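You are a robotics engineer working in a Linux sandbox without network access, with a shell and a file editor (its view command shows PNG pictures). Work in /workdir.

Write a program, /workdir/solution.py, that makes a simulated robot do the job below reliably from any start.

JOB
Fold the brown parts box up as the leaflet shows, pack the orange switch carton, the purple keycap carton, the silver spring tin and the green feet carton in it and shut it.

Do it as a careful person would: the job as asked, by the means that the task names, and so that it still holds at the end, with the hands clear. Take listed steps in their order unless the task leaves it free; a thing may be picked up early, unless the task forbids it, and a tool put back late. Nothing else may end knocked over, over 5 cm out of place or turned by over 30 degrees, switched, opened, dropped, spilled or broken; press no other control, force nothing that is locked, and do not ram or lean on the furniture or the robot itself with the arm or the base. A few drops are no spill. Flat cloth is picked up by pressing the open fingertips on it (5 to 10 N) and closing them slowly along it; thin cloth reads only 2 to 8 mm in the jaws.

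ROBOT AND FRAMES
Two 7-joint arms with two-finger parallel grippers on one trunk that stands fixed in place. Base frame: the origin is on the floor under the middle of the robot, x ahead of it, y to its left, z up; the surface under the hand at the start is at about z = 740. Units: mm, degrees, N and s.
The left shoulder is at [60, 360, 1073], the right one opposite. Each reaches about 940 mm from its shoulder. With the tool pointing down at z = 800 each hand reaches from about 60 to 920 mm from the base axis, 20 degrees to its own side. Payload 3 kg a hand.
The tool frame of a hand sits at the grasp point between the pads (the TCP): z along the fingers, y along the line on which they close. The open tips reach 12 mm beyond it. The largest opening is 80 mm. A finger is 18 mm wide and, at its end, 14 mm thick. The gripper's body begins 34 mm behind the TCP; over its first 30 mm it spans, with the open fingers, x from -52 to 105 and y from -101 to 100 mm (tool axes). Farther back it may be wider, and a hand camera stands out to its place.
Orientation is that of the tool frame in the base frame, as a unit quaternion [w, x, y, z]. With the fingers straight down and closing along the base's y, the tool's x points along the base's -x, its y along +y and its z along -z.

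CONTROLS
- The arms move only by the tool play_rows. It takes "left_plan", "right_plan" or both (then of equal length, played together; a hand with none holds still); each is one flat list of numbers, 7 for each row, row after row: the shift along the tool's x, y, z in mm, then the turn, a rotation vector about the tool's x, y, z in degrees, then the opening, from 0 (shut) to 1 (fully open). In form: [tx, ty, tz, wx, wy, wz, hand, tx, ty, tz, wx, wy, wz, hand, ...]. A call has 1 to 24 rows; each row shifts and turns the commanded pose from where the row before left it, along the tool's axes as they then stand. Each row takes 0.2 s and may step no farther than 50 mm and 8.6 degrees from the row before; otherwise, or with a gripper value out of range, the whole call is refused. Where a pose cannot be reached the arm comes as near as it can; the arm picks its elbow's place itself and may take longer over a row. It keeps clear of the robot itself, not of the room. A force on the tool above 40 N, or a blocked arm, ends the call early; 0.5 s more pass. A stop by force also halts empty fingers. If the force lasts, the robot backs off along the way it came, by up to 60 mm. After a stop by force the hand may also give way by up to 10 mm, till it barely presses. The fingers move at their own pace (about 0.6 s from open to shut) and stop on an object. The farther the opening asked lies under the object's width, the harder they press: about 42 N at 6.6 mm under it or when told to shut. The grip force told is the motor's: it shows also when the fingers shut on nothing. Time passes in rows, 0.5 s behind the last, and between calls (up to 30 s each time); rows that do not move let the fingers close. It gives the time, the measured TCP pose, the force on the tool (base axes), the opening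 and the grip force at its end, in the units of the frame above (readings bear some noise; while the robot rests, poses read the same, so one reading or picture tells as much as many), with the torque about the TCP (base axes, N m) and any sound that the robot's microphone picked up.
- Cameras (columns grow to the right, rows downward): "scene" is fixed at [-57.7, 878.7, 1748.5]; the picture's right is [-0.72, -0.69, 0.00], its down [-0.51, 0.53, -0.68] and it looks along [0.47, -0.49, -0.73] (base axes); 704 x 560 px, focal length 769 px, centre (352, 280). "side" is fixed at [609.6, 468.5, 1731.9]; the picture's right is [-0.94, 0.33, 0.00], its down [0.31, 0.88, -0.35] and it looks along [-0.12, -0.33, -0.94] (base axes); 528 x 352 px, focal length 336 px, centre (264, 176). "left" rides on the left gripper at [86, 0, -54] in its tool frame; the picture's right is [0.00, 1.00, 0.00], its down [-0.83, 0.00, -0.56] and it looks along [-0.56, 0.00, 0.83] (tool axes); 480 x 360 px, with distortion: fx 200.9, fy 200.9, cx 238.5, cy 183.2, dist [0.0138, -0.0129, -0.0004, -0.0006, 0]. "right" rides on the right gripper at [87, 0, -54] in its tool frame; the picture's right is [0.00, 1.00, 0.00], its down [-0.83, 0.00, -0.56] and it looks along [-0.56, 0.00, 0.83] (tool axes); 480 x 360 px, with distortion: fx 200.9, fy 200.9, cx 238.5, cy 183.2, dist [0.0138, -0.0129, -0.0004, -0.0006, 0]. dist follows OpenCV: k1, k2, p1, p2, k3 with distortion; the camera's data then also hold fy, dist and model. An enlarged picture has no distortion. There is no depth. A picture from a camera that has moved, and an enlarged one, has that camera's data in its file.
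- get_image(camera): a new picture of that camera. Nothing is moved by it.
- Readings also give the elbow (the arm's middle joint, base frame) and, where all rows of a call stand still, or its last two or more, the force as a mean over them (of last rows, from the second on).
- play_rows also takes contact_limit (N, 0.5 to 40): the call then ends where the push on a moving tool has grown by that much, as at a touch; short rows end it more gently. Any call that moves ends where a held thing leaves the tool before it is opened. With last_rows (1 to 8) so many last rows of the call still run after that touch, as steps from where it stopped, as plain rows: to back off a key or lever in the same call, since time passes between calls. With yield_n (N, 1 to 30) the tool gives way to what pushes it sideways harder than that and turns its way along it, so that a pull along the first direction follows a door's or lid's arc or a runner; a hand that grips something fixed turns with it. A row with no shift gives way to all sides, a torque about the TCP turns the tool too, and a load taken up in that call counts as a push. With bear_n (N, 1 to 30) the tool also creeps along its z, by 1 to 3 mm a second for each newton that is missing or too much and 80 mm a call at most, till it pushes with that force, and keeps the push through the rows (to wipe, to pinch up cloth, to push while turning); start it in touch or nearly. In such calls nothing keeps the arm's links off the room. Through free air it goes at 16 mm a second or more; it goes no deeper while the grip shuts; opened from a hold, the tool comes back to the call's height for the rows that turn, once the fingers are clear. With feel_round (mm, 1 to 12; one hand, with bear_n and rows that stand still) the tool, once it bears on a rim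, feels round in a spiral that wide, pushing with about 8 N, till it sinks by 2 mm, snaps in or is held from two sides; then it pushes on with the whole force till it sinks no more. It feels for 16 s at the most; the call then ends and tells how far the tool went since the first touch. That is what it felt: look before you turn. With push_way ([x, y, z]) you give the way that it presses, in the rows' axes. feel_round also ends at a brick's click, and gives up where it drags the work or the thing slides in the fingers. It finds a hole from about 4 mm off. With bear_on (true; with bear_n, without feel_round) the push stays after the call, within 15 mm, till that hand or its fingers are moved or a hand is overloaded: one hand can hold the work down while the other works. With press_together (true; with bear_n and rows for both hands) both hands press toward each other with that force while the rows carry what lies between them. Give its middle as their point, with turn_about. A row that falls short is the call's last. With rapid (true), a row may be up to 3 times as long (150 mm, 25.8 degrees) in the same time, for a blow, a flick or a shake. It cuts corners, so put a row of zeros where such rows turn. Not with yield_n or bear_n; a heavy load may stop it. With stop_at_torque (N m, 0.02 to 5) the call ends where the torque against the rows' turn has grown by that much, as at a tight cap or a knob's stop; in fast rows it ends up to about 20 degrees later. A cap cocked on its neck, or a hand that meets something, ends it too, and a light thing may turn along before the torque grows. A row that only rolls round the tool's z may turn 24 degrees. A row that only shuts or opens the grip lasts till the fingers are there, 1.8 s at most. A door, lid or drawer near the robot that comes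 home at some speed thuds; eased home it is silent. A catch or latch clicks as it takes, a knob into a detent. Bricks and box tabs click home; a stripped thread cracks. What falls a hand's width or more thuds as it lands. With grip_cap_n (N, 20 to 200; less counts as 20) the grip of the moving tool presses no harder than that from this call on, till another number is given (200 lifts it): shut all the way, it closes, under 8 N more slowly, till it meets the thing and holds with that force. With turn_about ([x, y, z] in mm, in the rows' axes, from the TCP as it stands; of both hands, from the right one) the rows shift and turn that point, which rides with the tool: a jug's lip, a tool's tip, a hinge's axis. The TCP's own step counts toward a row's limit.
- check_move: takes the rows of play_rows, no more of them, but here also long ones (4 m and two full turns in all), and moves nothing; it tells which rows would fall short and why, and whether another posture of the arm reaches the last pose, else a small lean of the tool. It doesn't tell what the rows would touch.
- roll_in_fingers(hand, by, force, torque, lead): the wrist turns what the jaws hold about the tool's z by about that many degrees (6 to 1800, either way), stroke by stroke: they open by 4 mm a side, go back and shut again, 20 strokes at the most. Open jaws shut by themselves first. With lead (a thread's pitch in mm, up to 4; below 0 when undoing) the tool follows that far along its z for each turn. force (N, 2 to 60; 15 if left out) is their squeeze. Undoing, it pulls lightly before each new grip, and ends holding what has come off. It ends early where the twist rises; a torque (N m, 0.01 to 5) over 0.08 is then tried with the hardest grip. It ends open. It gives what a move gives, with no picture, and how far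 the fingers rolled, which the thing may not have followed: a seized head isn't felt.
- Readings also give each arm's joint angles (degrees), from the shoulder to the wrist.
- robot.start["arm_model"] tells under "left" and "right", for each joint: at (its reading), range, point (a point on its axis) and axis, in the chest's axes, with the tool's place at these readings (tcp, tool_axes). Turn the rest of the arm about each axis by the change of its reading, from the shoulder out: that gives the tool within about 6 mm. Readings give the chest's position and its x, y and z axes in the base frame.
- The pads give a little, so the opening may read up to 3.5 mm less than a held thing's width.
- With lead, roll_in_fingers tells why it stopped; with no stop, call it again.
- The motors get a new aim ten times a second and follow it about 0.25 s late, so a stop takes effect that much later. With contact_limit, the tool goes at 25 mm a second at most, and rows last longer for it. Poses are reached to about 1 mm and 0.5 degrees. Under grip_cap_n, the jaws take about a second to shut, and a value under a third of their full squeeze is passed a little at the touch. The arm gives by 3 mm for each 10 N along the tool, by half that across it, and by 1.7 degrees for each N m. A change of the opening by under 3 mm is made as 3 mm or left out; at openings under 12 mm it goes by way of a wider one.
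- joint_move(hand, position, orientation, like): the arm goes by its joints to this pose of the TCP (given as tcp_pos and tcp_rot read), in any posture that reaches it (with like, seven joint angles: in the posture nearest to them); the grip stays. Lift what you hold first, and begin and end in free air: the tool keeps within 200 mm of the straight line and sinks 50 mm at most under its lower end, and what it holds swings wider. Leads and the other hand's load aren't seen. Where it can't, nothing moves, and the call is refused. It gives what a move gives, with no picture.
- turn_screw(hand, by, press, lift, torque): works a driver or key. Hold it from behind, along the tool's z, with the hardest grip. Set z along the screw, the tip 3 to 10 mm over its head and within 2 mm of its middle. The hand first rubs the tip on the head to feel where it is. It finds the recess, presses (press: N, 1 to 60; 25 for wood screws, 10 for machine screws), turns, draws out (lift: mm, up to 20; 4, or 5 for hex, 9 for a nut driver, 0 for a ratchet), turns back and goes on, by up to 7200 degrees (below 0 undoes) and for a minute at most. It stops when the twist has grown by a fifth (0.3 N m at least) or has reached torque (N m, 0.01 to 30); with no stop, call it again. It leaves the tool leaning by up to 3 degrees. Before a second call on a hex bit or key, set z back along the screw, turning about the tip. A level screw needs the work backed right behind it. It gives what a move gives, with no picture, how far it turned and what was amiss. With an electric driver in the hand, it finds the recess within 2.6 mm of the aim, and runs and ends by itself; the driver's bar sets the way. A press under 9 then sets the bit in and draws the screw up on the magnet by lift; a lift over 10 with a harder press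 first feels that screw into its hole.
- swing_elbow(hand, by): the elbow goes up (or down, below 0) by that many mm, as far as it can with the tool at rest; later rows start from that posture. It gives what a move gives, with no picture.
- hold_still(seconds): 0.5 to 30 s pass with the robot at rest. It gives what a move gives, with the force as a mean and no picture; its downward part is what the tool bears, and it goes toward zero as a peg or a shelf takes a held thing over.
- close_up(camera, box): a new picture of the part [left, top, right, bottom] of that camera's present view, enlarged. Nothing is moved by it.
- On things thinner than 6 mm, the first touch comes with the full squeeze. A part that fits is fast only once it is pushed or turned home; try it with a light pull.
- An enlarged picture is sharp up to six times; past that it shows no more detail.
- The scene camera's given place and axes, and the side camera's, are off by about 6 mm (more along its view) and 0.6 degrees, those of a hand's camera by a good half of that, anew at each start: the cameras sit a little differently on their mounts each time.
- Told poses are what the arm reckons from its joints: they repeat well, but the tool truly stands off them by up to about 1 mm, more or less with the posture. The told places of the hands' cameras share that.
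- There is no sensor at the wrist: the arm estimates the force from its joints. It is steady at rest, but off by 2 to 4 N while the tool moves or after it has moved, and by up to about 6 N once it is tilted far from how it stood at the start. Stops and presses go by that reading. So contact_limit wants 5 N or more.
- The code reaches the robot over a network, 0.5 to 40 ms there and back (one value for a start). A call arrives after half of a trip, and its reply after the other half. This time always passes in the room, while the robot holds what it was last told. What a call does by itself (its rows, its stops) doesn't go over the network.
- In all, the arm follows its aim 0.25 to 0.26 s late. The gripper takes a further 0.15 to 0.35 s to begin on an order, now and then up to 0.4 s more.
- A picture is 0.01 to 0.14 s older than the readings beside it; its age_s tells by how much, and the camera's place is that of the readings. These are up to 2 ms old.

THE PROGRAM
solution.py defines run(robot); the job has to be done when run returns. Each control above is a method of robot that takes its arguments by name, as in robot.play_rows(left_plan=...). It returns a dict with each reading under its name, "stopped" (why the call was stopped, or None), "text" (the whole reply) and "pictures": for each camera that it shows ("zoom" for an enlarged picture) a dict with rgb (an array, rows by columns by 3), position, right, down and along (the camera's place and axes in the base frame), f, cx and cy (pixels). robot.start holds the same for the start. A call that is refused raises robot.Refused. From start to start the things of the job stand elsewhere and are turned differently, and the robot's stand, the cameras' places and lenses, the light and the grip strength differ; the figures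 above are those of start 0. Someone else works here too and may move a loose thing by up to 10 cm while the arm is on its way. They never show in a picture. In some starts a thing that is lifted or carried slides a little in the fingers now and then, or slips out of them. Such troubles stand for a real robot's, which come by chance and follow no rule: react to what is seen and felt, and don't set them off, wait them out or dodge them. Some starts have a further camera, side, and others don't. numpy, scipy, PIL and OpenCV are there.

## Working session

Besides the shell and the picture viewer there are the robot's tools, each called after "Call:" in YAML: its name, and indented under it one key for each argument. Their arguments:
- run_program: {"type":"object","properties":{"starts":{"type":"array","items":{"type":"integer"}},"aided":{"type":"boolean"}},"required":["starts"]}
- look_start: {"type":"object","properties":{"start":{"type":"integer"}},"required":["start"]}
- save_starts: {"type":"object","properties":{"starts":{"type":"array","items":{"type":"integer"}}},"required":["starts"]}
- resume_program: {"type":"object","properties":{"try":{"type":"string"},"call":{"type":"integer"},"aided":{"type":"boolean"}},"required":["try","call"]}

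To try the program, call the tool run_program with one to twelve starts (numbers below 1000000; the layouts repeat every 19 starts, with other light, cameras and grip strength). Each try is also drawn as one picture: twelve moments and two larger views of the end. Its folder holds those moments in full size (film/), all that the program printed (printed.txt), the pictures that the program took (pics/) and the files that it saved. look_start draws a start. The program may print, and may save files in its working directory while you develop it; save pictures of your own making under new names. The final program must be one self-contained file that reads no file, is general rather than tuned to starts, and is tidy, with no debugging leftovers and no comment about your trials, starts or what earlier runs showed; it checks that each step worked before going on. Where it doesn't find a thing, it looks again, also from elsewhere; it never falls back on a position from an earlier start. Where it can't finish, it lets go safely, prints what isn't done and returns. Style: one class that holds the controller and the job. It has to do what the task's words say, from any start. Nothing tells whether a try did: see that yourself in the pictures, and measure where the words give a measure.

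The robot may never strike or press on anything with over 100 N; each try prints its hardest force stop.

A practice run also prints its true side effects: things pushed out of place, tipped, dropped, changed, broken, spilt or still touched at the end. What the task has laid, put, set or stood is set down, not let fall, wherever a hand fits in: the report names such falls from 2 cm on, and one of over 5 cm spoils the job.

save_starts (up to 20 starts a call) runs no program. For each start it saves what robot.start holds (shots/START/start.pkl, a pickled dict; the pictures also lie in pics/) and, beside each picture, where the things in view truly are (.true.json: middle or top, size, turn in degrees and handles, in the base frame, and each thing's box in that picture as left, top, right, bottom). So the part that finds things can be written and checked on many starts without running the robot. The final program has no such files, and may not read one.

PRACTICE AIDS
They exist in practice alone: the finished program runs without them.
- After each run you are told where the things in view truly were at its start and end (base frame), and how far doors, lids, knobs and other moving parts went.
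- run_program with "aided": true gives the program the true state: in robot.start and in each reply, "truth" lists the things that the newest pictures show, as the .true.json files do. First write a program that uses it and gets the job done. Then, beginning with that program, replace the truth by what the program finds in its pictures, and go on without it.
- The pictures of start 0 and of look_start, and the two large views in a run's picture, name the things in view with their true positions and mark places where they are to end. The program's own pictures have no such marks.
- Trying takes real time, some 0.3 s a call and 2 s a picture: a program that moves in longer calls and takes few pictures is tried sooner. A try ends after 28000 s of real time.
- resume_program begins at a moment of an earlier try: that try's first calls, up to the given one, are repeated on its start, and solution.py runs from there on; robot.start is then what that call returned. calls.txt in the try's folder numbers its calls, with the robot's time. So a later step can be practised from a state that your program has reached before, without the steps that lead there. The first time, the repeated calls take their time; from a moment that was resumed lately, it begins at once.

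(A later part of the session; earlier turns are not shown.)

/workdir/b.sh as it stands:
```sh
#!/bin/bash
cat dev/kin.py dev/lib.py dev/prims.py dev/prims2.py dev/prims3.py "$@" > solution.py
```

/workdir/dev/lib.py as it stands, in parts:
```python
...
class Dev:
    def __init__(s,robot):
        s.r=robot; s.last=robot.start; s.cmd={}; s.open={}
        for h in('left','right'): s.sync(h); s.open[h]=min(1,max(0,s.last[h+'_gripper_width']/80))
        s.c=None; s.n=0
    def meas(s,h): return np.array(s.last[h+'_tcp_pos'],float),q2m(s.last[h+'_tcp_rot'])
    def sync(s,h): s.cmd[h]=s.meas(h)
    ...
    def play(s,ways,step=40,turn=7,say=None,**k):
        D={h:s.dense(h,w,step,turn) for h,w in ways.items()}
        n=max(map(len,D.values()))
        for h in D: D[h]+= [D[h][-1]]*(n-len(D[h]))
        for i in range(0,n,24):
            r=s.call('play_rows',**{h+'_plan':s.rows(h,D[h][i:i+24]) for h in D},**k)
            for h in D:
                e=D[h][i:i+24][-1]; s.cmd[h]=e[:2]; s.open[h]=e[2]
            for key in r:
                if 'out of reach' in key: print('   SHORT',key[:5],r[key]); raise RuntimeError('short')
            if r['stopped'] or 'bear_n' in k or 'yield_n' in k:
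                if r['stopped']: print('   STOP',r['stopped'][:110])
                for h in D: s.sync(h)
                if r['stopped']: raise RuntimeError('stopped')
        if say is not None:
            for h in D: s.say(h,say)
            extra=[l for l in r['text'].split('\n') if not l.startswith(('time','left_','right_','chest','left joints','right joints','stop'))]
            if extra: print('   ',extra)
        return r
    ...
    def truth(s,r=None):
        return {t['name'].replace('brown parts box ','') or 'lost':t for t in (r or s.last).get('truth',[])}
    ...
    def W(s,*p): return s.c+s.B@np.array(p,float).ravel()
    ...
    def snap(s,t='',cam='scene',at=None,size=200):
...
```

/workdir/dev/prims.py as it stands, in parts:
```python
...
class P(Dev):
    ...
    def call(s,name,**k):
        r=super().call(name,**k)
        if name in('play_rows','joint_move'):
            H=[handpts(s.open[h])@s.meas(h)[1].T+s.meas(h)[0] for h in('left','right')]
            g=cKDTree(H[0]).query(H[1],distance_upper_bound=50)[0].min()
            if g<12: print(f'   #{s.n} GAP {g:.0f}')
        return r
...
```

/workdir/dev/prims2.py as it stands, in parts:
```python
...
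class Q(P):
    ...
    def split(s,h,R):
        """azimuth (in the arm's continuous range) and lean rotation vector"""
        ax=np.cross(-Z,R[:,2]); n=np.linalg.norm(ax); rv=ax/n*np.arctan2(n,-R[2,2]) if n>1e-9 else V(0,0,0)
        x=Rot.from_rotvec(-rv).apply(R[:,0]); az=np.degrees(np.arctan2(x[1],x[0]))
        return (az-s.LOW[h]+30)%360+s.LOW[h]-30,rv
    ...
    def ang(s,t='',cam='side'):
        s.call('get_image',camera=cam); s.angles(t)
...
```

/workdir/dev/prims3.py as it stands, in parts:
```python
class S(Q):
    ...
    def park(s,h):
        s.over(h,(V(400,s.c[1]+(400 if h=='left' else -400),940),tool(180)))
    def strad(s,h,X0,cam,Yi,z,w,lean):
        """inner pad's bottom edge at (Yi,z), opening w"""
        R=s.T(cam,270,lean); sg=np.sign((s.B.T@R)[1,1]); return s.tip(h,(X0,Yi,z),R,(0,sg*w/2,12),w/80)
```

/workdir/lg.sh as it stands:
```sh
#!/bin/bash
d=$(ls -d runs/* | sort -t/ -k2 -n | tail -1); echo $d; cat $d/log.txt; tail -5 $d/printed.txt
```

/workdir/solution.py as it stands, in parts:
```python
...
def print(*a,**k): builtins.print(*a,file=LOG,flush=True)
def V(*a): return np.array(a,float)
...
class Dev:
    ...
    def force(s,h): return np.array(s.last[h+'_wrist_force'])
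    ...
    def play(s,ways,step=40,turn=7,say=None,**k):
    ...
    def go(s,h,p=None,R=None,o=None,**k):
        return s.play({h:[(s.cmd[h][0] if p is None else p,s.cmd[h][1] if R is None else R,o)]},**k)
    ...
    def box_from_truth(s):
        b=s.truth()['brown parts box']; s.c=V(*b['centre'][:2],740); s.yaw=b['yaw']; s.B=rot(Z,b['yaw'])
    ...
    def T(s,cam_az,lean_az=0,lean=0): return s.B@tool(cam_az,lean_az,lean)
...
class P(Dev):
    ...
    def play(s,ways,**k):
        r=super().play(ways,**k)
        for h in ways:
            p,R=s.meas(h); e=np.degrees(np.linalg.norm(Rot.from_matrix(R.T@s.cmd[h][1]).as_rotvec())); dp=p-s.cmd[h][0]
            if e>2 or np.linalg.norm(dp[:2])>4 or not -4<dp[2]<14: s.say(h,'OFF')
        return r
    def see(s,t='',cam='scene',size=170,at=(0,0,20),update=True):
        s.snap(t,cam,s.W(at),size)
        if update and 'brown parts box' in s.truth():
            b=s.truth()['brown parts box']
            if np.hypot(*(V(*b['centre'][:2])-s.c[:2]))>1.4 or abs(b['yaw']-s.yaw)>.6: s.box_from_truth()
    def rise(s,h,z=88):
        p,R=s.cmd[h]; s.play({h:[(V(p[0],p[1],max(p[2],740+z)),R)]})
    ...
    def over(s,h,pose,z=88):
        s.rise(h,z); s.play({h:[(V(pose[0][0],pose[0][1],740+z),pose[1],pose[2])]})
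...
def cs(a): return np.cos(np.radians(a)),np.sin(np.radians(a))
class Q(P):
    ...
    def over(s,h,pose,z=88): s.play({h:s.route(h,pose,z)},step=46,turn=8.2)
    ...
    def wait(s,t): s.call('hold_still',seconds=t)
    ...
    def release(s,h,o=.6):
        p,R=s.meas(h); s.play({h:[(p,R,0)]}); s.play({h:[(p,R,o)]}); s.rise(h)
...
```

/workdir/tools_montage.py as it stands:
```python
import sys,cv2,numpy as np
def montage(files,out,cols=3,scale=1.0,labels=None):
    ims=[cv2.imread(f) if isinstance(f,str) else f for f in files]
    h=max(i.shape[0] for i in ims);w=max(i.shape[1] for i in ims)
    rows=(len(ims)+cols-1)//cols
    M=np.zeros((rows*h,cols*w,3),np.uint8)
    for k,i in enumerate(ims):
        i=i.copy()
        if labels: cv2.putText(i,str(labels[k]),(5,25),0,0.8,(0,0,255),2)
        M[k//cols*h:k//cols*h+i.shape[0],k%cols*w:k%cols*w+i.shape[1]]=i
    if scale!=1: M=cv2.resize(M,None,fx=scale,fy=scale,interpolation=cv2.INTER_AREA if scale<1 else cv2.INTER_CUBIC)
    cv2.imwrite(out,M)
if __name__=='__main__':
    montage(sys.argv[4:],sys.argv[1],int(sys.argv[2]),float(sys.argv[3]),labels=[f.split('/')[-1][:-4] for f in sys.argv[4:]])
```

```bash
cd /workdir; cat >> dev/prims3.py <<'E'
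    def rollpose(s,h,X0,cam,tot,fw=89):
        a1=np.interp(tot,[28,60,100,130,150],[28,48,70,84,fw]); a2=(tot-a1)/2; e=lambda t: V(-cs(t)[0],cs(t)[1])
        h3=V(-61.5,1.5)+49.3*e(a1)+6.7*e(a1+a2); n=-e(tot+90)
        lean=np.interp(tot,[190,250],[25,0]); back=13.5*V(*cs(lean))
        r=np.interp(tot,[28,60,100,130,160,190,270],[26,33,35,30,29,31,31])
        p=h3+r*e(tot)+n*(1.5+max(0,-back@n))
        w=44 if tot<190 else min(44,(p[0]+63.5)/cs(lean)[0])
        return p,w,lean
E
cat > dev/e21.py <<'E'
def run(robot):
    d=S(robot); d.box_from_truth(); d.open['left']=0
    d.go('left',d.cmd['left'][0]-3*Z,step=1.5,say='press')
    h='right'
    def f(t):
        p,w,lean=d.rollpose(h,50,0,t); return d.strad(h,50,0,*p,w,lean)
    e0=d.strad(h,50,0,-180,32,44,25)
    d.over(h,e0); d.play({h:[e0,d.strad(h,50,0,-160,32,44,25)]})
    t0=35
    for t in (70,100,130,150,170,185,200,215,230,245,260):
        d.play({h:[f(a) for a in np.arange(t0+5,t+1,5)]},step=5); t0=t
        d.see(str(t),update=False,at=(0,-70,30),size=130,cam='side'); print('    ',d.B.T@d.force(h),d.last[h+'_gripper_width'])
    r=d.play({h:[d.strad(h,50,0,-57.5,19,0,0)]*4},say='shut'); d.wait(3); d.see('shut',update=False,at=(0,-70,30),size=130,cam='side')
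    p,R=d.cmd[h]; d.play({h:[(p,R,.5)]}); d.rise(h); d.park(h); d.release('left'); d.park('left'); d.see('end',update=False,size=130)
E
./b.sh dev/e21.py; python3 - <<'E'
import os
os.chdir('/workdir/tmp')
src=open('/workdir/solution.py').read();g={};exec(src,g)
import numpy as np
S=g['S']
for t in range(40,271,10):
    p,w,l=S.rollpose(None,'r',0,0,t);print(t,p,round(w,1),l,(p-w*np.array(g['cs'](l))).round(0))
E
```

```text
40 [-137.7   42.1] 44 25.0 [-178.   24.]
50 [-133.9   53.4] 44 25.0 [-174.   35.]
60 [-127.9   64.7] 44 25.0 [-168.   46.]
70 [-119.5   73.4] 44 25.0 [-159.   55.]
80 [-109.5   81. ] 44 25.0 [-149.   62.]
90 [-97.9  87. ] 44 25.0 [-138.   68.]
100 [-85.2  91.2] 44 25.0 [-125.   73.]
110 [-73.2  90.8] 44 25.0 [-113.   72.]
120 [-61.7  88.6] 44 25.0 [-102.   70.]
130 [-50.9  84.6] 44 25.0 [-91.  66.]
140 [-42.3  79.8] 44 25.0 [-82.  61.]
150 [-35.   73.6] 44 25.0 [-75.  55.]
160 [-31.8  67.6] 44 25.0 [-72.  49.]
170 [-29.1  62.6] 44 25.0 [-69.  44.]
180 [-27.3  57.1] 44 25.0 [-67.  38.]
190 [-26.5  51.2] 40.9 25.0 [-64.  34.]
200 [-27.3  45.5] 38.8 20.833333333333332 [-64.  32.]
210 [-29.  40.] 36.0 16.666666666666664 [-64.  30.]
220 [-31.6  34.9] 32.7 12.5 [-64.  28.]
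230 [-35.   30.4] 28.8 8.333333333333332 [-64.  26.]
240 [-39.1  26.5] 24.5 4.166666666666664 [-64.  25.]
250 [-43.8  23.4] 19.7 0.0 [-64.  23.]
260 [-48.8  21.2] 14.7 0.0 [-64.  21.]
270 [-54.2  19.9] 9.3 0.0 [-64.  20.]
```

Call:
resume_program:
  try: "033_start4"
  call: 134
  aided: true

```text
start 4: the program crashed; ended at 318 s after 31 calls; force stops 0; side effects: parts box inner is still touched; parts box left side is still touched; picture: runs/035_start4/film.png
truly, at the start (base frame, mm): brown parts box middle [554.0, 134.0, 741.0], turned -78.0 degrees; orange switch carton middle [437.0, -211.0, 754.0], turned 50.0 degrees; brown parts box inside top [556.0, 134.0, 743.0], turned -78.0 degrees; purple keycap carton middle [558.0, -193.0, 753.0], turned 43.0 degrees; silver spring tin middle [490.0, -266.0, 753.0], turned 47.0 degrees; green feet carton middle [505.0, -137.0, 753.0], turned 53.0 degrees; teal t-shirt middle [529.0, -536.0, 786.0], its own corners (two of the hem, then the upper outer ends) [[627.0, -579.0, 742.0], [595.0, -560.0, 741.0], [626.0, -496.0, 770.0], [625.0, -510.0, 744.0]], the middle of its top edge [470.0, -515.0, 819.0], 12% lying open; brown parts box left back ear middle [614.0, 270.0, 741.0], turned to 0.0 degrees (shut 90.0, open 0.0); brown parts box left lid wing middle [699.0, 276.0, 741.0], turned to 0.0 degrees (shut 90.0, open 0.0); brown parts box back wall middle [639.0, 151.0, 741.0], turned to -0.0 degrees (shut 90.0, open 0.0); brown parts box lid middle [718.0, 167.0, 741.0], turned to -0.0 degrees (shut 90.0, open 0.0); blue order tray middle [496.0, -204.0, 746.0], turned 47.0 degrees; brown parts box left side middle [530.0, 253.0, 741.0], turned to 0.0 degrees (shut 90.0, open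 0.0); brown parts box lid flap middle [793.0, 183.0, 741.0], turned to 0.0 degrees (shut 90.0, open 0.0); brown parts box right lid wing middle [743.0, 60.0, 741.0], turned to 0.0 degrees (shut 90.0, open 0.0); brown parts box right back ear middle [663.0, 33.0, 741.0], turned to 0.0 degrees (shut 90.0, open 0.0)
truly, at the end (base frame, mm): brown parts box middle [494.0, 196.0, 741.0], turned -90.0 degrees; orange switch carton middle [437.0, -211.0, 754.0], turned 50.0 degrees; brown parts box inside top [495.0, 196.0, 743.0], turned -90.0 degrees; purple keycap carton middle [558.0, -193.0, 753.0], turned 43.0 degrees; silver spring tin middle [490.0, -266.0, 753.0], turned 47.0 degrees; green feet carton middle [505.0, -137.0, 753.0], turned 53.0 degrees; brown parts box left side middle [494.0, 293.0, 766.0], turned to 87.9 degrees (shut 90.0, open 0.0); brown parts box right front ear middle [434.0, 126.0, 768.0], turned to 86.3 degrees (shut 90.0, open 0.0); brown parts box inner wall middle [438.0, 196.0, 794.0], turned to 56.6 degrees (shut 90.0, open 0.0); brown parts box left back ear middle [554.0, 266.0, 767.0], turned to 85.0 degrees (shut 90.0, open 0.0); brown parts box wall top middle [413.0, 196.0, 789.0], turned to 54.0 degrees (shut 90.0, open 0.0); brown parts box front wall middle [421.0, 196.0, 764.0], turned to 64.5 degrees (shut 90.0, open 0.0); brown parts box left front ear middle [434.0, 264.0, 767.0], turned to 87.2 degrees (shut 90.0, open 0.0); brown parts box right side middle [494.0, 97.0, 766.0], turned to 85.1 degrees (shut 90.0, open 0.0); brown parts box right back ear middle [554.0, 125.0, 768.0], turned to 85.0 degrees (shut 90.0, open 0.0); brown parts box back wall middle [580.0, 196.0, 741.0], turned to 0.1 degrees (shut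 90.0, open 0.0)
truly, parts that move: brown parts box left back ear turns from 90 (shut) to 0 (open) degrees: 0 at the start, 0 to 85 on the way, 85 at the end; brown parts box left lid wing turns from 90 (shut) to 0 (open) degrees: 0 at the start, 0 to 0.3 on the way, 0.3 at the end; brown parts box back wall turns from 90 (shut) to 0 (open) degrees: -0 at the start, -1.2 to 1.9 on the way, 0.1 at the end; brown parts box lid turns from 90 (shut) to 0 (open) degrees: -0 at the start, -0 to 0.1 on the way, 0.1 at the end; brown parts box left side turns from 90 (shut) to 0 (open) degrees: 0 at the start, 0 to 89.7 on the way, 87.9 at the end; brown parts box lid flap turns from 90 (shut) to 0 (open) degrees: 0 at the start, 0 to 0 on the way, 0 at the end; brown parts box right lid wing turns from 90 (shut) to 0 (open) degrees: 0 at the start, 0 to 0 on the way, 0 at the end; brown parts box right back ear turns from 90 (shut) to 0 (open) degrees: 0 at the start, 0 to 85.1 on the way, 85 at the end
Traceback (most recent call last):
  File "solution.py", line 368, in run
    p,R=d.cmd[h]; d.play({h:[(p,R,.5)]}); d.rise(h); d.park(h); d.release('left'); d.park('left'); d.see('end',update=False,size=130)
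                                          ~~~~~~^^^
  File "solution.py", line 171, in rise
    p,R=s.cmd[h]; s.play({h:[(V(p[0],p[1],max(p[2],740+z)),R)]})
                  ~~~~~~^^^^^^^^^^^^^^^^^^^^^^^^^^^^^^^^^^^^^^^^
  File "solution.py", line 160, in play
    r=super().play(ways,**k)
  File "solution.py", line 100, in play
    if 'out of reach' in key: print('   SHORT',key[:5],r[key]); raise RuntimeError('short')
                                                                ^^^^^^^^^^^^^^^^^^^^^^^^^^^
RuntimeError: short
```

```bash
cd /workdir; ./lg.sh | cut -c1-170
```

```text
runs/035_start4
#1 press l p [505.8 293.4 778.8] err [0.3 0.4 2.8] 0.3 loc [-98.4  12.8  38.8] Fl [ 2.3 -5.8 13.2] w 2.7 q [ 34  33 -27 122  23  60 -11]
#6 70 ANG [497.0, 196.0, 743.0] -89.0 1 bw=0 fw=53 iw=5 lbe=85 lfe=87 llw=0 ls=89 rfe=85 rs=80 wt=6
     [-1.5 -2.3 -0.7] 44.1
#8 100 ANG [497.0, 196.0, 744.0] -88.0 2 bw=1 fw=76 iw=5 lbe=85 lfe=89 llw=0 ls=90 rfe=86 rs=80 wt=6
     [-0.1 -3.2 -0.5] 44.1
#10 130 ANG [497.0, 196.0, 742.0] -89.0 0 bw=0 fw=91 iw=12 lbe=85 lfe=96 ls=88 rbe=85 rfe=92 rs=80 wt=14
     [ 1.  -6.4  1.8] 44.1
#12 150 ANG [498.0, 196.0, 741.0] -88.0 0 bw=0 fw=91 iw=13 lbe=85 lfe=108 ls=88 rbe=85 rfe=96 rs=80 wt=38
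     [ 0.6 -6.4  2.4] 43.7
#14 170 ANG [498.0, 196.0, 741.0] -88.0 0 bw=0 fw=91 iw=19 lbe=85 lfe=111 ls=88 rbe=85 rfe=98 rs=81 wt=48
     [ 1.6 -4.4  6.7] 44.1
#16 185 ANG [498.0, 196.0, 741.0] -88.0 0 bw=0 fw=91 iw=27 lbe=85 lfe=110 ls=88 rbe=85 rfe=98 rs=83 wt=56
     [ 1.9 -6.2 10.3] 44.5
#18 200 ANG [498.0, 196.0, 741.0] -88.0 0 bw=0 fw=91 iw=39 lbe=85 lfe=102 ls=88 rbe=85 rfe=97 rs=85 wt=62
     [ 0.2 -4.6 13.1] 40.6
#20 215 ANG [497.0, 196.0, 741.0] -89.0 0 bw=0 fw=90 iw=43 lbe=85 lfe=92 ls=88 rbe=85 rfe=93 rs=88 wt=80
     [-2.9  0.   5.2] 35.1
#22 230 ANG [496.0, 196.0, 741.0] -89.0 0 bw=0 fw=88 iw=46 lbe=85 lfe=89 ls=89 rbe=85 rfe=90 rs=89 wt=91
     [-3.1  0.3  6. ] 28.9
#24 245 ANG [495.0, 196.0, 741.0] -89.0 0 bw=0 fw=89 iw=63 lbe=85 lfe=90 ls=89 rbe=85 rfe=90 rs=89 wt=93
     [-1.7 -1.9  6.8] 20.7
#26 260 ANG [494.0, 196.0, 741.0] -90.0 0 bw=0 fw=89 iw=75 lbe=85 lfe=90 ls=89 rbe=85 rfe=90 rs=89 wt=88
     [-0.5  2.7  9.1] 17.6
#27 shut r p [439.6 145.9 777.1] err [4.1 0.9 6.1] 1.5 loc [ 49.1 -53.4  37.1] Fl [ 0.2  1.6 13.8] w 15.6 q [ 15  51  41 104 -50  43  -7]
#27 OFF r p [439.6 145.9 777.1] err [4.1 0.9 6.1] 1.5 loc [ 49.1 -53.4  37.1] Fl [ 0.2  1.6 13.8] w 15.6 q [ 15  51  41 104 -50  43  -7]
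#29 shut ANG [494.0, 196.0, 741.0] -90.0 0 bw=0 fw=90 iw=87 lbe=85 lfe=91 ls=88 rbe=85 rfe=90 rs=89 wt=80
#30 OFF r p [439.2 145.4 778.7] err [3.7 0.4 7.7] 2.7 loc [ 49.6 -53.8  38.7] Fl [-1.6  0.2  3.5] w 40.2 q [ 16  50  40 105 -50  43  -6]
   SHORT right row 2 (row 2: the arm would meet the other arm; short by 17.0 mm and 0.0 degrees)
    r=super().play(ways,**k)
  File "solution.py", line 100, in play
    if 'out of reach' in key: print('   SHORT',key[:5],r[key]); raise RuntimeError('short')
                                                                ^^^^^^^^^^^^^^^^^^^^^^^^^^^
RuntimeError: short
```

```bash
cd /workdir; ls runs/035_start4/pics/*.png | tail -14; python3 tools_montage.py tmp/m.png 3 1 $(ls runs/035_start4/pics/*zoom.png | tail -6); grep -i -E "click|sound" runs/035_start4/*.txt | head
```

```text
runs/035_start4/pics/172_zoom.png
runs/035_start4/pics/177_side.png
runs/035_start4/pics/178_zoom.png
runs/035_start4/pics/181_zoom.png
runs/035_start4/pics/183_zoom.png
runs/035_start4/pics/185_zoom.png
runs/035_start4/pics/187_zoom.png
runs/035_start4/pics/189_zoom.png
runs/035_start4/pics/191_zoom.png
runs/035_start4/pics/193_zoom.png
runs/035_start4/pics/195_zoom.png
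runs/035_start4/pics/197_zoom.png
runs/035_start4/pics/199_zoom.png
runs/035_start4/pics/203_zoom.png
```

View /workdir/tmp/m.png

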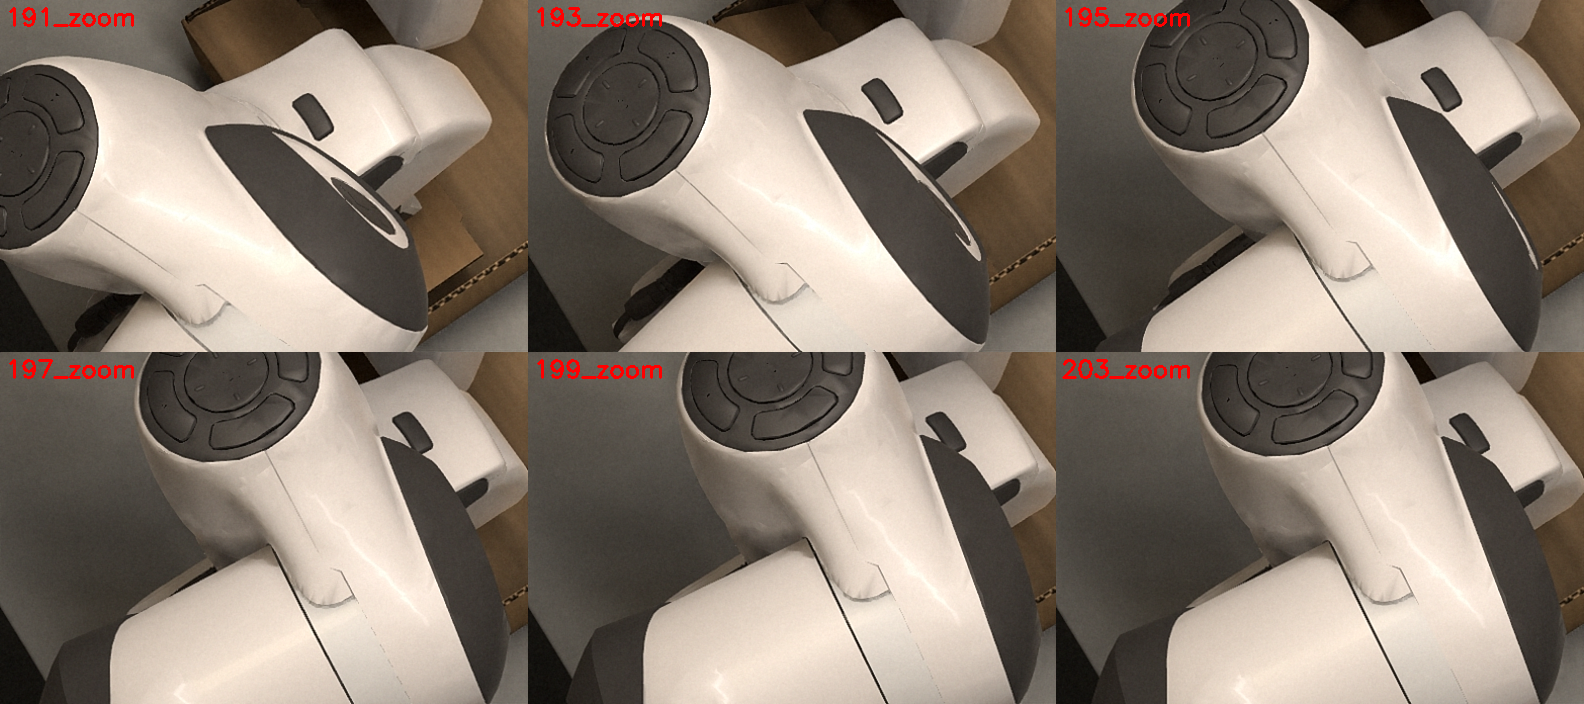

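```bash
cd /workdir; tail -8 runs/035_start4/calls.txt; cat > dev/e22.py <<'E'
def run(robot):
    d=S(robot); d.box_from_truth()
    for cam in('left','right'): d.call('get_image',camera=cam)
    d.snap('a','right',d.W(60,-50,15),45); d.snap('b','left',d.W(-50,-50,15),60)
    for k,v in d.truth().items():
        if 'now' in v: print(k,{a:(np.round(d.B.T@(np.array(b)-d.c),1) if a in('hinge','centre') else b) for a,b in v.items() if a not in('box','name','shut','open')})
E
./b.sh dev/e22.py
```

```text
158 308.3 s close_up
159 309.9 s play_rows
160 309.9 s close_up
161 311.2 s play_rows
162 314.7 s hold_still
163 314.8 s close_up
164 317.1 s play_rows
165 318.2 s play_rows
```

Call:
resume_program:
  try: "035_start4"
  call: 163
  aided: true

```text
start 4: the program ran to its end; ended at 315 s after 6 calls; force stops 0; side effects: parts box front is still touched; parts box inner is still touched; parts box left side is still touched; picture: runs/036_start4/film.png
truly, at the start (base frame, mm): brown parts box middle [554.0, 134.0, 741.0], turned -78.0 degrees; orange switch carton middle [437.0, -211.0, 754.0], turned 50.0 degrees; brown parts box inside top [556.0, 134.0, 743.0], turned -78.0 degrees; purple keycap carton middle [558.0, -193.0, 753.0], turned 43.0 degrees; silver spring tin middle [490.0, -266.0, 753.0], turned 47.0 degrees; green feet carton middle [505.0, -137.0, 753.0], turned 53.0 degrees; teal t-shirt middle [529.0, -536.0, 786.0], its own corners (two of the hem, then the upper outer ends) [[627.0, -579.0, 742.0], [595.0, -560.0, 741.0], [626.0, -496.0, 770.0], [625.0, -510.0, 744.0]], the middle of its top edge [470.0, -515.0, 819.0], 12% lying open; brown parts box left back ear middle [614.0, 270.0, 741.0], turned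 to 0.0 degrees (shut 90.0, open 0.0); brown parts box left lid wing middle [699.0, 276.0, 741.0], turned to 0.0 degrees (shut 90.0, open 0.0); brown parts box back wall middle [639.0, 151.0, 741.0], turned to -0.0 degrees (shut 90.0, open 0.0); brown parts box lid middle [718.0, 167.0, 741.0], turned to -0.0 degrees (shut 90.0, open 0.0); blue order tray middle [496.0, -204.0, 746.0], turned 47.0 degrees; brown parts box left side middle [530.0, 253.0, 741.0], turned to 0.0 degrees (shut 90.0, open 0.0); brown parts box lid flap middle [793.0, 183.0, 741.0], turned to 0.0 degrees (shut 90.0, open 0.0); brown parts box right lid wing middle [743.0, 60.0, 741.0], turned to 0.0 degrees (shut 90.0, open 0.0); brown parts box right back ear middle [663.0, 33.0, 741.0], turned to 0.0 degrees (shut 90.0, open 0.0)
truly, at the end (base frame, mm): brown parts box middle [494.0, 196.0, 741.0], turned -90.0 degrees; brown parts box inside top [496.0, 196.0, 743.0], turned -90.0 degrees; brown parts box left side middle [494.0, 293.0, 766.0], turned to 88.4 degrees (shut 90.0, open 0.0); brown parts box right front ear middle [437.0, 128.0, 767.0], turned to 90.3 degrees (shut 90.0, open 0.0); brown parts box inner wall middle [445.0, 196.0, 768.0], turned to 86.7 degrees (shut 90.0, open 0.0); brown parts box front wall middle [433.0, 196.0, 766.0], turned to 89.6 degrees (shut 90.0, open 0.0); brown parts box wall top middle [436.0, 196.0, 791.0], turned to 79.6 degrees (shut 90.0, open 0.0); brown parts box left back ear middle [555.0, 266.0, 767.0], turned to 85.0 degrees (shut 90.0, open 0.0); brown parts box right side middle [495.0, 99.0, 766.0], turned to 88.6 degrees (shut 90.0, open 0.0); brown parts box left front ear middle [436.0, 264.0, 767.0], turned to 90.7 degrees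 (shut 90.0, open 0.0); brown parts box right back ear middle [555.0, 127.0, 767.0], turned to 85.0 degrees (shut 90.0, open 0.0); brown parts box back wall middle [581.0, 196.0, 741.0], turned to 0.1 degrees (shut 90.0, open 0.0); brown parts box left lid wing middle [664.0, 307.0, 742.0], turned to 0.3 degrees (shut 90.0, open 0.0); brown parts box lid middle [662.0, 197.0, 742.0], turned to -0.1 degrees (shut 90.0, open 0.0); brown parts box right lid wing middle [665.0, 87.0, 742.0], turned to 0.5 degrees (shut 90.0, open 0.0); brown parts box lid flap middle [738.0, 197.0, 742.0], turned to 0.0 degrees (shut 90.0, open 0.0)
truly, parts that move: brown parts box left back ear turns from 90 (shut) to 0 (open) degrees: 0 at the start, 0 to 85 on the way, 85 at the end; brown parts box left lid wing turns from 90 (shut) to 0 (open) degrees: 0 at the start, 0 to 0.3 on the way, 0.3 at the end; brown parts box back wall turns from 90 (shut) to 0 (open) degrees: -0 at the start, -0 to 0.6 on the way, 0.1 at the end; brown parts box lid turns from 90 (shut) to 0 (open) degrees: -0 at the start, -0.1 to -0 on the way, -0.1 at the end; brown parts box left side turns from 90 (shut) to 0 (open) degrees: 0 at the start, 0 to 89.7 on the way, 88.4 at the end; brown parts box lid flap turns from 90 (shut) to 0 (open) degrees: 0 at the start, 0 to 0 on the way, 0 at the end; brown parts box right lid wing turns from 90 (shut) to 0 (open) degrees: 0 at the start, 0 to 0.5 on the way, 0.5 at the end; brown parts box right back ear turns from 90 (shut) to 0 (open) degrees: 0 at the start, 0 to 85 on the way, 85 at the end
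```

```bash
cd /workdir; ./lg.sh | cut -c1-270; d=$(ls -d runs/036*); ls $d/pics/*.png; python3 tools_montage.py tmp/m.png 2 1.5 $(ls $d/pics/*zoom.png | tail -2)
```

```text
runs/036_start4
#4 a ANG [494.0, 196.0, 741.0] -90.0 0 bw=0 fw=90 iw=87 lbe=85 lfe=91 llw=0 ls=88 lid=-0 rbe=85 rfe=90 rlw=0 rs=89 wt=80
#6 b ANG [494.0, 196.0, 741.0] -90.0 0 bw=0 fw=90 iw=87 lbe=85 lfe=91 llw=0 ls=88 lid=-0 rbe=85 rfe=90 rlw=0 rs=89 wt=80
left side {'centre': array([-97.,   0.,  26.]), 'moves': 'turns', 'axis': [1.0, 0.01, 0.0], 'pivot': [494.0, 292.0, 741.0], 'now': 88.4, 'shut_open': [90.0, 0.0]}
right front ear {'centre': array([ 68., -57.,  27.]), 'handles': [[437.0, 151.0, 763.0]], 'moves': 'turns', 'axis': [0.0, 0.02, -1.0], 'pivot': [437.0, 99.0, 767.0], 'now': 90.3, 'shut_open': [90.0, 0.0]}
inner wall {'centre': array([ -0., -49.,  28.]), 'handles': [[449.0, 196.0, 753.0]], 'moves': 'turns', 'axis': [-0.01, 1.0, 0.0], 'pivot': [439.0, 196.0, 792.0], 'now': 86.7, 'shut_open': [90.0, 0.0]}
front wall {'centre': array([ -0., -61.,  26.]), 'moves': 'turns', 'axis': [-0.01, 1.0, 0.0], 'pivot': [433.0, 196.0, 741.0], 'now': 89.6, 'shut_open': [90.0, 0.0]}
wall top {'centre': array([ -0., -58.,  51.]), 'moves': 'turns', 'axis': [-0.01, 1.0, 0.0], 'pivot': [432.0, 196.0, 790.0], 'now': 79.6, 'shut_open': [90.0, 0.0]}
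left back ear {'centre': array([-70.,  61.,  27.]), 'handles': [[557.0, 245.0, 757.0]], 'moves': 'turns', 'axis': [0.0, -0.03, -1.0], 'pivot': [552.0, 293.0, 767.0], 'now': 85.0, 'shut_open': [90.0, 0.0]}
right side {'centre': array([97.,  1., 26.]), 'moves': 'turns', 'axis': [-1.0, -0.01, 0.0], 'pivot': [495.0, 99.0, 741.0], 'now': 88.6, 'shut_open': [90.0, 0.0]}
left front ear {'centre': array([-68., -58.,  27.]), 'handles': [[437.0, 241.0, 758.0]], 'moves': 'turns', 'axis': [0.0, 0.03, 1.0], 'pivot': [436.0, 293.0, 767.0], 'now': 90.7, 'shut_open': [90.0, 0.0]}
right back ear {'centre': array([69., 61., 27.]), 'handles': [[557.0, 148.0, 763.0]], 'moves': 'turns', 'axis': [0.0, -0.02, 1.0], 'pivot': [553.0, 99.0, 767.0], 'now': 85.0, 'shut_open': [90.0, 0.0]}
back wall {'centre': array([ 0., 87.,  1.]), 'moves': 'turns', 'axis': [0.01, -1.0, 0.0], 'pivot': [556.0, 196.0, 741.0], 'now': 0.1, 'shut_open': [90.0, 0.0]}
left lid wing {'centre': array([-111.,  170.,    2.]), 'handles': [[675.0, 322.0, 742.0]], 'moves': 'turns', 'axis': [1.0, 0.01, 0.0], 'pivot': [661.0, 289.0, 742.0], 'now': 0.3, 'shut_open': [90.0, 0.0]}
lid {'centre': array([ -1., 168.,   2.]), 'moves': 'turns', 'axis': [0.01, -1.0, 0.0], 'pivot': [605.0, 197.0, 742.0], 'now': -0.1, 'shut_open': [90.0, 0.0]}
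right lid wing {'centre': array([109., 171.,   2.]), 'handles': [[677.0, 72.0, 742.0]], 'moves': 'turns', 'axis': [-1.0, -0.01, 0.0], 'pivot': [662.0, 105.0, 742.0], 'now': 0.5, 'shut_open': [90.0, 0.0]}
runs/036_start4/pics/204_zoom.png
runs/036_start4/pics/205_left.png
runs/036_start4/pics/206_right.png
runs/036_start4/pics/207_right.png
runs/036_start4/pics/208_zoom.png
runs/036_start4/pics/209_left.png
runs/036_start4/pics/210_zoom.png
```

View /workdir/tmp/m.png

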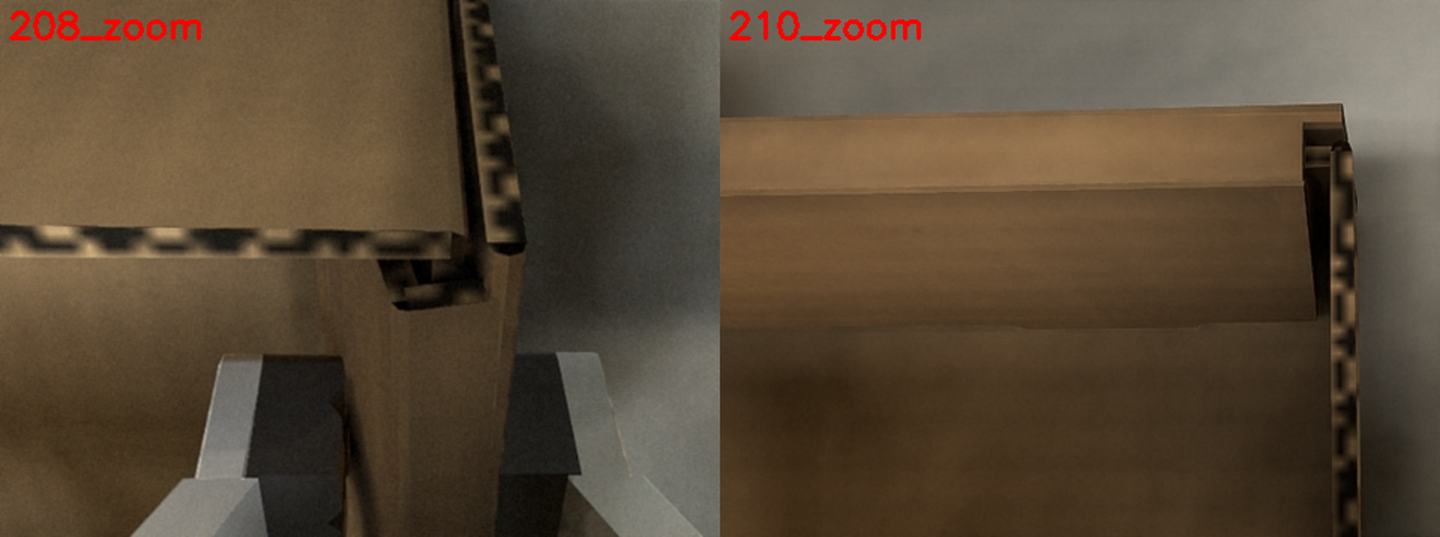

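```bash
cd /workdir; python3 - <<'E'
s=open('dev/prims3.py').read()
s=s.replace("r=np.interp(tot,[28,60,100,130,160,190,270],[26,33,35,30,29,31,31])","r=np.interp(tot,[28,60,100,130,160,190,215,270],[26,33,36,32,31,34,39,41])")
s=s.replace("w=44 if tot<190 else min(44,(p[0]+63.5)/cs(lean)[0])","w=48 if tot<190 else min(48,(p[0]+65)/cs(lean)[0])")
open('dev/prims3.py','w').write(s)
E
cat > dev/e21.py <<'E'
def run(robot):
    d=S(robot); d.box_from_truth(); d.open['left']=0; print(d.c,d.yaw)
    d.go('left',d.cmd['left'][0]-3*Z,step=1.5,say='press')
    h='right'
    def f(t):
        p,w,lean=d.rollpose(h,50,0,t); return d.strad(h,50,0,*p,w,lean)
    e0=d.strad(h,50,0,-180,32,48,25)
    d.over(h,e0); d.play({h:[e0,d.strad(h,50,0,-160,32,48,25)]})
    t0=35
    for t in (100,130,150,185,215,230,245,255):
        d.play({h:[f(a) for a in np.arange(t0+5,t+1,5)]},step=5); t0=t
        d.ang(str(t),'right'); print('    ',d.B.T@d.force(h),d.last[h+'_gripper_width'],d.B.T@(d.meas(h)[0]-d.cmd[h][0]))
    r=d.play({h:[d.strad(h,50,0,-59,10,0,0)]*4},say='shut'); d.wait(1); d.ang('shut','right')
    d.release('left'); d.park('left')
    p,R=d.cmd[h]; d.play({h:[(p,R,.5)]}); d.ang('open','right'); d.rise(h); d.park(h); d.see('end',update=False,size=130)
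E
./b.sh dev/e21.py
```

```text
(no output)
```

Call:
resume_program:
  try: "033_start4"
  call: 134
  aided: true

```text
start 4: the program crashed; ended at 310 s after 19 calls; force stops 0; side effects: parts box front is still touched; parts box inner is still touched; parts box left side is still touched; picture: runs/037_start4/film.png
truly, at the start (base frame, mm): brown parts box middle [554.0, 134.0, 741.0], turned -78.0 degrees; orange switch carton middle [437.0, -211.0, 754.0], turned 50.0 degrees; brown parts box inside top [556.0, 134.0, 743.0], turned -78.0 degrees; purple keycap carton middle [558.0, -193.0, 753.0], turned 43.0 degrees; silver spring tin middle [490.0, -266.0, 753.0], turned 47.0 degrees; green feet carton middle [505.0, -137.0, 753.0], turned 53.0 degrees; teal t-shirt middle [529.0, -536.0, 786.0], its own corners (two of the hem, then the upper outer ends) [[627.0, -579.0, 742.0], [595.0, -560.0, 741.0], [626.0, -496.0, 770.0], [625.0, -510.0, 744.0]], the middle of its top edge [470.0, -515.0, 819.0], 12% lying open; brown parts box left back ear middle [614.0, 270.0, 741.0], turned to 0.0 degrees (shut 90.0, open 0.0); brown parts box left lid wing middle [699.0, 276.0, 741.0], turned to 0.0 degrees (shut 90.0, open 0.0); brown parts box back wall middle [639.0, 151.0, 741.0], turned to -0.0 degrees (shut 90.0, open 0.0); brown parts box lid middle [718.0, 167.0, 741.0], turned to -0.0 degrees (shut 90.0, open 0.0); blue order tray middle [496.0, -204.0, 746.0], turned 47.0 degrees; brown parts box left side middle [530.0, 253.0, 741.0], turned to 0.0 degrees (shut 90.0, open 0.0); brown parts box lid flap middle [793.0, 183.0, 741.0], turned to 0.0 degrees (shut 90.0, open 0.0); brown parts box right lid wing middle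 [743.0, 60.0, 741.0], turned to 0.0 degrees (shut 90.0, open 0.0); brown parts box right back ear middle [663.0, 33.0, 741.0], turned to 0.0 degrees (shut 90.0, open 0.0)
truly, at the end (base frame, mm): brown parts box middle [492.0, 196.0, 742.0], turned -90.0 degrees; brown parts box inside top [494.0, 196.0, 743.0], turned -90.0 degrees; brown parts box right front ear middle [433.0, 129.0, 767.0], turned to 89.5 degrees (shut 90.0, open 0.0); brown parts box left side middle [493.0, 293.0, 766.0], turned to 88.3 degrees (shut 90.0, open 0.0); brown parts box inner wall middle [444.0, 197.0, 769.0], turned to 83.6 degrees (shut 90.0, open 0.0); brown parts box front wall middle [430.0, 197.0, 766.0], turned to 88.4 degrees (shut 90.0, open 0.0); brown parts box left back ear middle [554.0, 266.0, 767.0], turned to 85.0 degrees (shut 90.0, open 0.0); brown parts box wall top middle [433.0, 197.0, 791.0], turned to 78.8 degrees (shut 90.0, open 0.0); brown parts box right side middle [492.0, 99.0, 766.0], turned to 88.3 degrees (shut 90.0, open 0.0); brown parts box left front ear middle [434.0, 265.0, 767.0], turned to 89.5 degrees (shut 90.0, open 0.0); brown parts box right back ear middle [553.0, 126.0, 767.0], turned to 85.0 degrees (shut 90.0, open 0.0); brown parts box back wall middle [579.0, 196.0, 741.0], turned to 0.1 degrees (shut 90.0, open 0.0); brown parts box left lid wing middle [663.0, 305.0, 742.0], turned to 0.4 degrees (shut 90.0, open 0.0); brown parts box lid middle [660.0, 195.0, 742.0], turned to 0.0 degrees (shut 90.0, open 0.0); brown parts box right lid wing middle [662.0, 85.0, 742.0], turned to 0.5 degrees (shut 90.0, open 0.0); brown parts box lid flap middle [736.0, 195.0, 742.0], turned to 0.0 degrees (shut 90.0, open 0.0)
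truly, parts that move: brown parts box left back ear turns from 90 (shut) to 0 (open) degrees: 0 at the start, 0 to 85 on the way, 85 at the end; brown parts box left lid wing turns from 90 (shut) to 0 (open) degrees: 0 at the start, 0 to 0.4 on the way, 0.4 at the end; brown parts box back wall turns from 90 (shut) to 0 (open) degrees: -0 at the start, -0 to 0.7 on the way, 0.1 at the end; brown parts box lid turns from 90 (shut) to 0 (open) degrees: -0 at the start, -0.1 to -0 on the way, 0 at the end; brown parts box left side turns from 90 (shut) to 0 (open) degrees: 0 at the start, 0 to 90 on the way, 88.3 at the end; brown parts box lid flap turns from 90 (shut) to 0 (open) degrees: 0 at the start, 0 to 0 on the way, 0 at the end; brown parts box right lid wing turns from 90 (shut) to 0 (open) degrees: 0 at the start, 0 to 0.5 on the way, 0.5 at the end; brown parts box right back ear turns from 90 (shut) to 0 (open) degrees: 0 at the start, 0 to 85 on the way, 85 at the end
Traceback (most recent call last):
  File "solution.py", line 365, in run
    d.play({h:[f(a) for a in np.arange(t0+5,t+1,5)]},step=5); t0=t
    ~~~~~~^^^^^^^^^^^^^^^^^^^^^^^^^^^^^^^^^^^^^^^^^^^^^^^^^^
  File "solution.py", line 160, in play
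    r=super().play(ways,**k)
  File "solution.py", line 104, in play
    if r['stopped']: raise RuntimeError('stopped')
                     ^^^^^^^^^^^^^^^^^^^^^^^^^^^^^
RuntimeError: stopped
```

```bash
cd /workdir; ./lg.sh | cut -c1-170
```

```text
runs/037_start4
[493. 195. 740.] -90.0
#1 press l p [505.8 293.4 778.8] err [0.3 0.4 2.8] 0.3 loc [-98.4  12.8  38.8] Fl [ 2.2 -6.  13.4] w 2.7 q [ 34  33 -27 122  23  60 -11]
#6 100 ANG [497.0, 196.0, 745.0] -88.0 2 bw=1 fw=76 iw=5 lbe=85 lfe=89 llw=0 ls=90 lid=-0 lf=0 rbe=85 rfe=86 rs=80 wt=6
     [-0.5 -3.2 -0.7] 48.0 [ 0.3 -0.1 -1.9]
#8 130 ANG [497.0, 196.0, 743.0] -89.0 1 bw=0 fw=91 iw=12 lbe=85 lfe=97 llw=0 ls=89 lid=-0 lf=0 rbe=85 rfe=92 rs=80 wt=16
     [ 0.9 -6.   1.9] 48.0 [ 0.5 -0.6 -1.2]
#10 150 ANG [498.0, 196.0, 742.0] -88.0 0 bw=0 fw=91 iw=13 lbe=85 lfe=109 llw=0 ls=89 lid=-0 lf=0 rbe=85 rfe=97 rs=80 wt=39
     [ 0.8 -5.   2.2] 48.0 [ 1.  -0.8 -1.4]
#12 185 ANG [498.0, 196.0, 741.0] -88.0 0 bw=0 fw=91 iw=28 lbe=85 lfe=111 llw=0 ls=88 lid=-0 rbe=85 rfe=98 rlw=0 rs=83 wt=55
     [ 1.9 -7.8  9.2] 48.0 [ 0.2 -1.3  3.7]
#14 215 ANG [497.0, 196.0, 741.0] -89.0 0 bw=0 fw=90 iw=56 lbe=85 lfe=91 llw=0 ls=88 lid=-0 rbe=85 rfe=93 rlw=0 rs=87 wt=70
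     [-0.4 -0.2  3.8] 42.5 [-0.6  1.1  1.8]
#16 230 ANG [496.0, 196.0, 741.0] -89.0 0 bw=0 fw=89 iw=58 lbe=85 lfe=90 llw=0 ls=88 lid=-0 rbe=85 rfe=91 rlw=0 rs=88 wt=83
     [-1.2 -0.1  3.6] 36.3 [-0.1  1.7  1.2]
#18 245 ANG [494.0, 196.0, 741.0] -90.0 0 bw=0 fw=88 iw=64 lbe=85 lfe=90 llw=0 ls=89 lid=-0 rbe=85 rfe=90 rlw=0 rs=89 wt=88
     [-0.8  1.2  3.6] 27.7 [-0.1  2.2  0.8]
   STOP stopped in row 2 (right hand): the held thing left the tool; the commanded pose is now the measured one
    r=super().play(ways,**k)
  File "solution.py", line 104, in play
    if r['stopped']: raise RuntimeError('stopped')
                     ^^^^^^^^^^^^^^^^^^^^^^^^^^^^^
RuntimeError: stopped
```

```bash
cd /workdir; python3 - <<'E'
s=open('dev/lib.py').read()
s=s.replace("""        for i in range(0,n,24):
            r=s.call(""","""        i=0
        while i<n:
            r=s.call(""")
s=s.replace("""            if r['stopped'] or 'bear_n'""","""            if r['stopped'] and 'left the tool' in r['stopped'] and s.loose:
                print('   (left tool)',r['stopped'][:20])
                for h in D: s.sync(h)
                i+=int(r['stopped'].split()[3]); continue
            i+=24
            if r['stopped'] or 'bear_n'""")
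s=s.replace("s.c=None; s.n=0","s.c=None; s.n=0; s.loose=False")
open('dev/lib.py','w').write(s)
E
sed -i "s/    t0=35/    t0=35; d.loose=True/; s/for t in (100,130,150,185,215,230,245,255)/for t in (150,185,230,245)/" dev/e21.py; ./b.sh dev/e21.py
```

```text
(no output)
```

Call:
resume_program:
  try: "033_start4"
  call: 134
  aided: true

```text
start 4: the program ran to its end; ended at 322 s after 25 calls; force stops 0; side effects: none; picture: runs/038_start4/film.png
truly, at the start (base frame, mm): brown parts box middle [554.0, 134.0, 741.0], turned -78.0 degrees; orange switch carton middle [437.0, -211.0, 754.0], turned 50.0 degrees; brown parts box inside top [556.0, 134.0, 743.0], turned -78.0 degrees; purple keycap carton middle [558.0, -193.0, 753.0], turned 43.0 degrees; silver spring tin middle [490.0, -266.0, 753.0], turned 47.0 degrees; green feet carton middle [505.0, -137.0, 753.0], turned 53.0 degrees; teal t-shirt middle [529.0, -536.0, 786.0], its own corners (two of the hem, then the upper outer ends) [[627.0, -579.0, 742.0], [595.0, -560.0, 741.0], [626.0, -496.0, 770.0], [625.0, -510.0, 744.0]], the middle of its top edge [470.0, -515.0, 819.0], 12% lying open; brown parts box left back ear middle [614.0, 270.0, 741.0], turned to 0.0 degrees (shut 90.0, open 0.0); brown parts box left lid wing middle [699.0, 276.0, 741.0], turned to 0.0 degrees (shut 90.0, open 0.0); brown parts box back wall middle [639.0, 151.0, 741.0], turned to -0.0 degrees (shut 90.0, open 0.0); brown parts box lid middle [718.0, 167.0, 741.0], turned to -0.0 degrees (shut 90.0, open 0.0); blue order tray middle [496.0, -204.0, 746.0], turned 47.0 degrees; brown parts box left side middle [530.0, 253.0, 741.0], turned to 0.0 degrees (shut 90.0, open 0.0);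 brown parts box lid flap middle [793.0, 183.0, 741.0], turned to 0.0 degrees (shut 90.0, open 0.0); brown parts box right lid wing middle [743.0, 60.0, 741.0], turned to 0.0 degrees (shut 90.0, open 0.0); brown parts box right back ear middle [663.0, 33.0, 741.0], turned to 0.0 degrees (shut 90.0, open 0.0)
truly, at the end (base frame, mm): brown parts box middle [491.0, 194.0, 742.0], turned -90.0 degrees; orange switch carton middle [437.0, -211.0, 754.0], turned 50.0 degrees; brown parts box inside top [493.0, 194.0, 743.0], turned -90.0 degrees; purple keycap carton middle [558.0, -193.0, 753.0], turned 43.0 degrees; silver spring tin middle [490.0, -266.0, 753.0], turned 47.0 degrees; green feet carton middle [505.0, -137.0, 753.0], turned 53.0 degrees; blue order tray middle [496.0, -204.0, 746.0], turned 47.0 degrees; yellow duster middle [643.0, 707.0, 767.0], its own corners [[660.0, 665.0, 745.0], [758.0, 703.0, 745.0], [683.0, 642.0, 745.0], [529.0, 713.0, 741.0]], 25% lying open; brown parts box right side middle [491.0, 94.0, 766.0], turned to 80.9 degrees (shut 90.0, open 0.0); blue cloth basket middle [680.0, 710.0, 757.0], turned -90.0 degrees; brown parts box left side middle [490.0, 295.0, 766.0], turned to 81.5 degrees (shut 90.0, open 0.0); brown parts box right front ear middle [431.0, 122.0, 770.0], turned to 86.1 degrees (shut 90.0, open 0.0); brown parts box left front ear middle [430.0, 265.0, 770.0], turned to 85.5 degrees (shut 90.0, open 0.0); teal t-shirt middle [529.0, -536.0, 786.0], its own corners (two of the hem, then the upper outer ends) [[627.0, -579.0, 742.0], [595.0, -560.0, 741.0], [626.0, -496.0, 770.0], [625.0, -510.0, 744.0]], the middle of its top edge [470.0, -515.0, 819.0], 12% lying open; brown parts box right back ear middle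 [552.0, 121.0, 770.0], turned to 84.8 degrees (shut 90.0, open 0.0); brown parts box left back ear middle [551.0, 268.0, 770.0], turned to 84.9 degrees (shut 90.0, open 0.0)
truly, parts that move: brown parts box left back ear turns from 90 (shut) to 0 (open) degrees: 0 at the start, 0 to 85 on the way, 84.9 at the end; brown parts box left lid wing turns from 90 (shut) to 0 (open) degrees: 0 at the start, 0 to 0.4 on the way, 0.4 at the end; brown parts box back wall turns from 90 (shut) to 0 (open) degrees: -0 at the start, -0.3 to 0.6 on the way, -0 at the end; brown parts box lid turns from 90 (shut) to 0 (open) degrees: -0 at the start, -0.1 to -0 on the way, -0 at the end; brown parts box left side turns from 90 (shut) to 0 (open) degrees: 0 at the start, 0 to 89.7 on the way, 81.5 at the end; brown parts box lid flap turns from 90 (shut) to 0 (open) degrees: 0 at the start, 0 to 0 on the way, 0 at the end; brown parts box right lid wing turns from 90 (shut) to 0 (open) degrees: 0 at the start, 0 to 0.5 on the way, 0.5 at the end; brown parts box right back ear turns from 90 (shut) to 0 (open) degrees: 0 at the start, 0 to 85 on the way, 84.8 at the end
```

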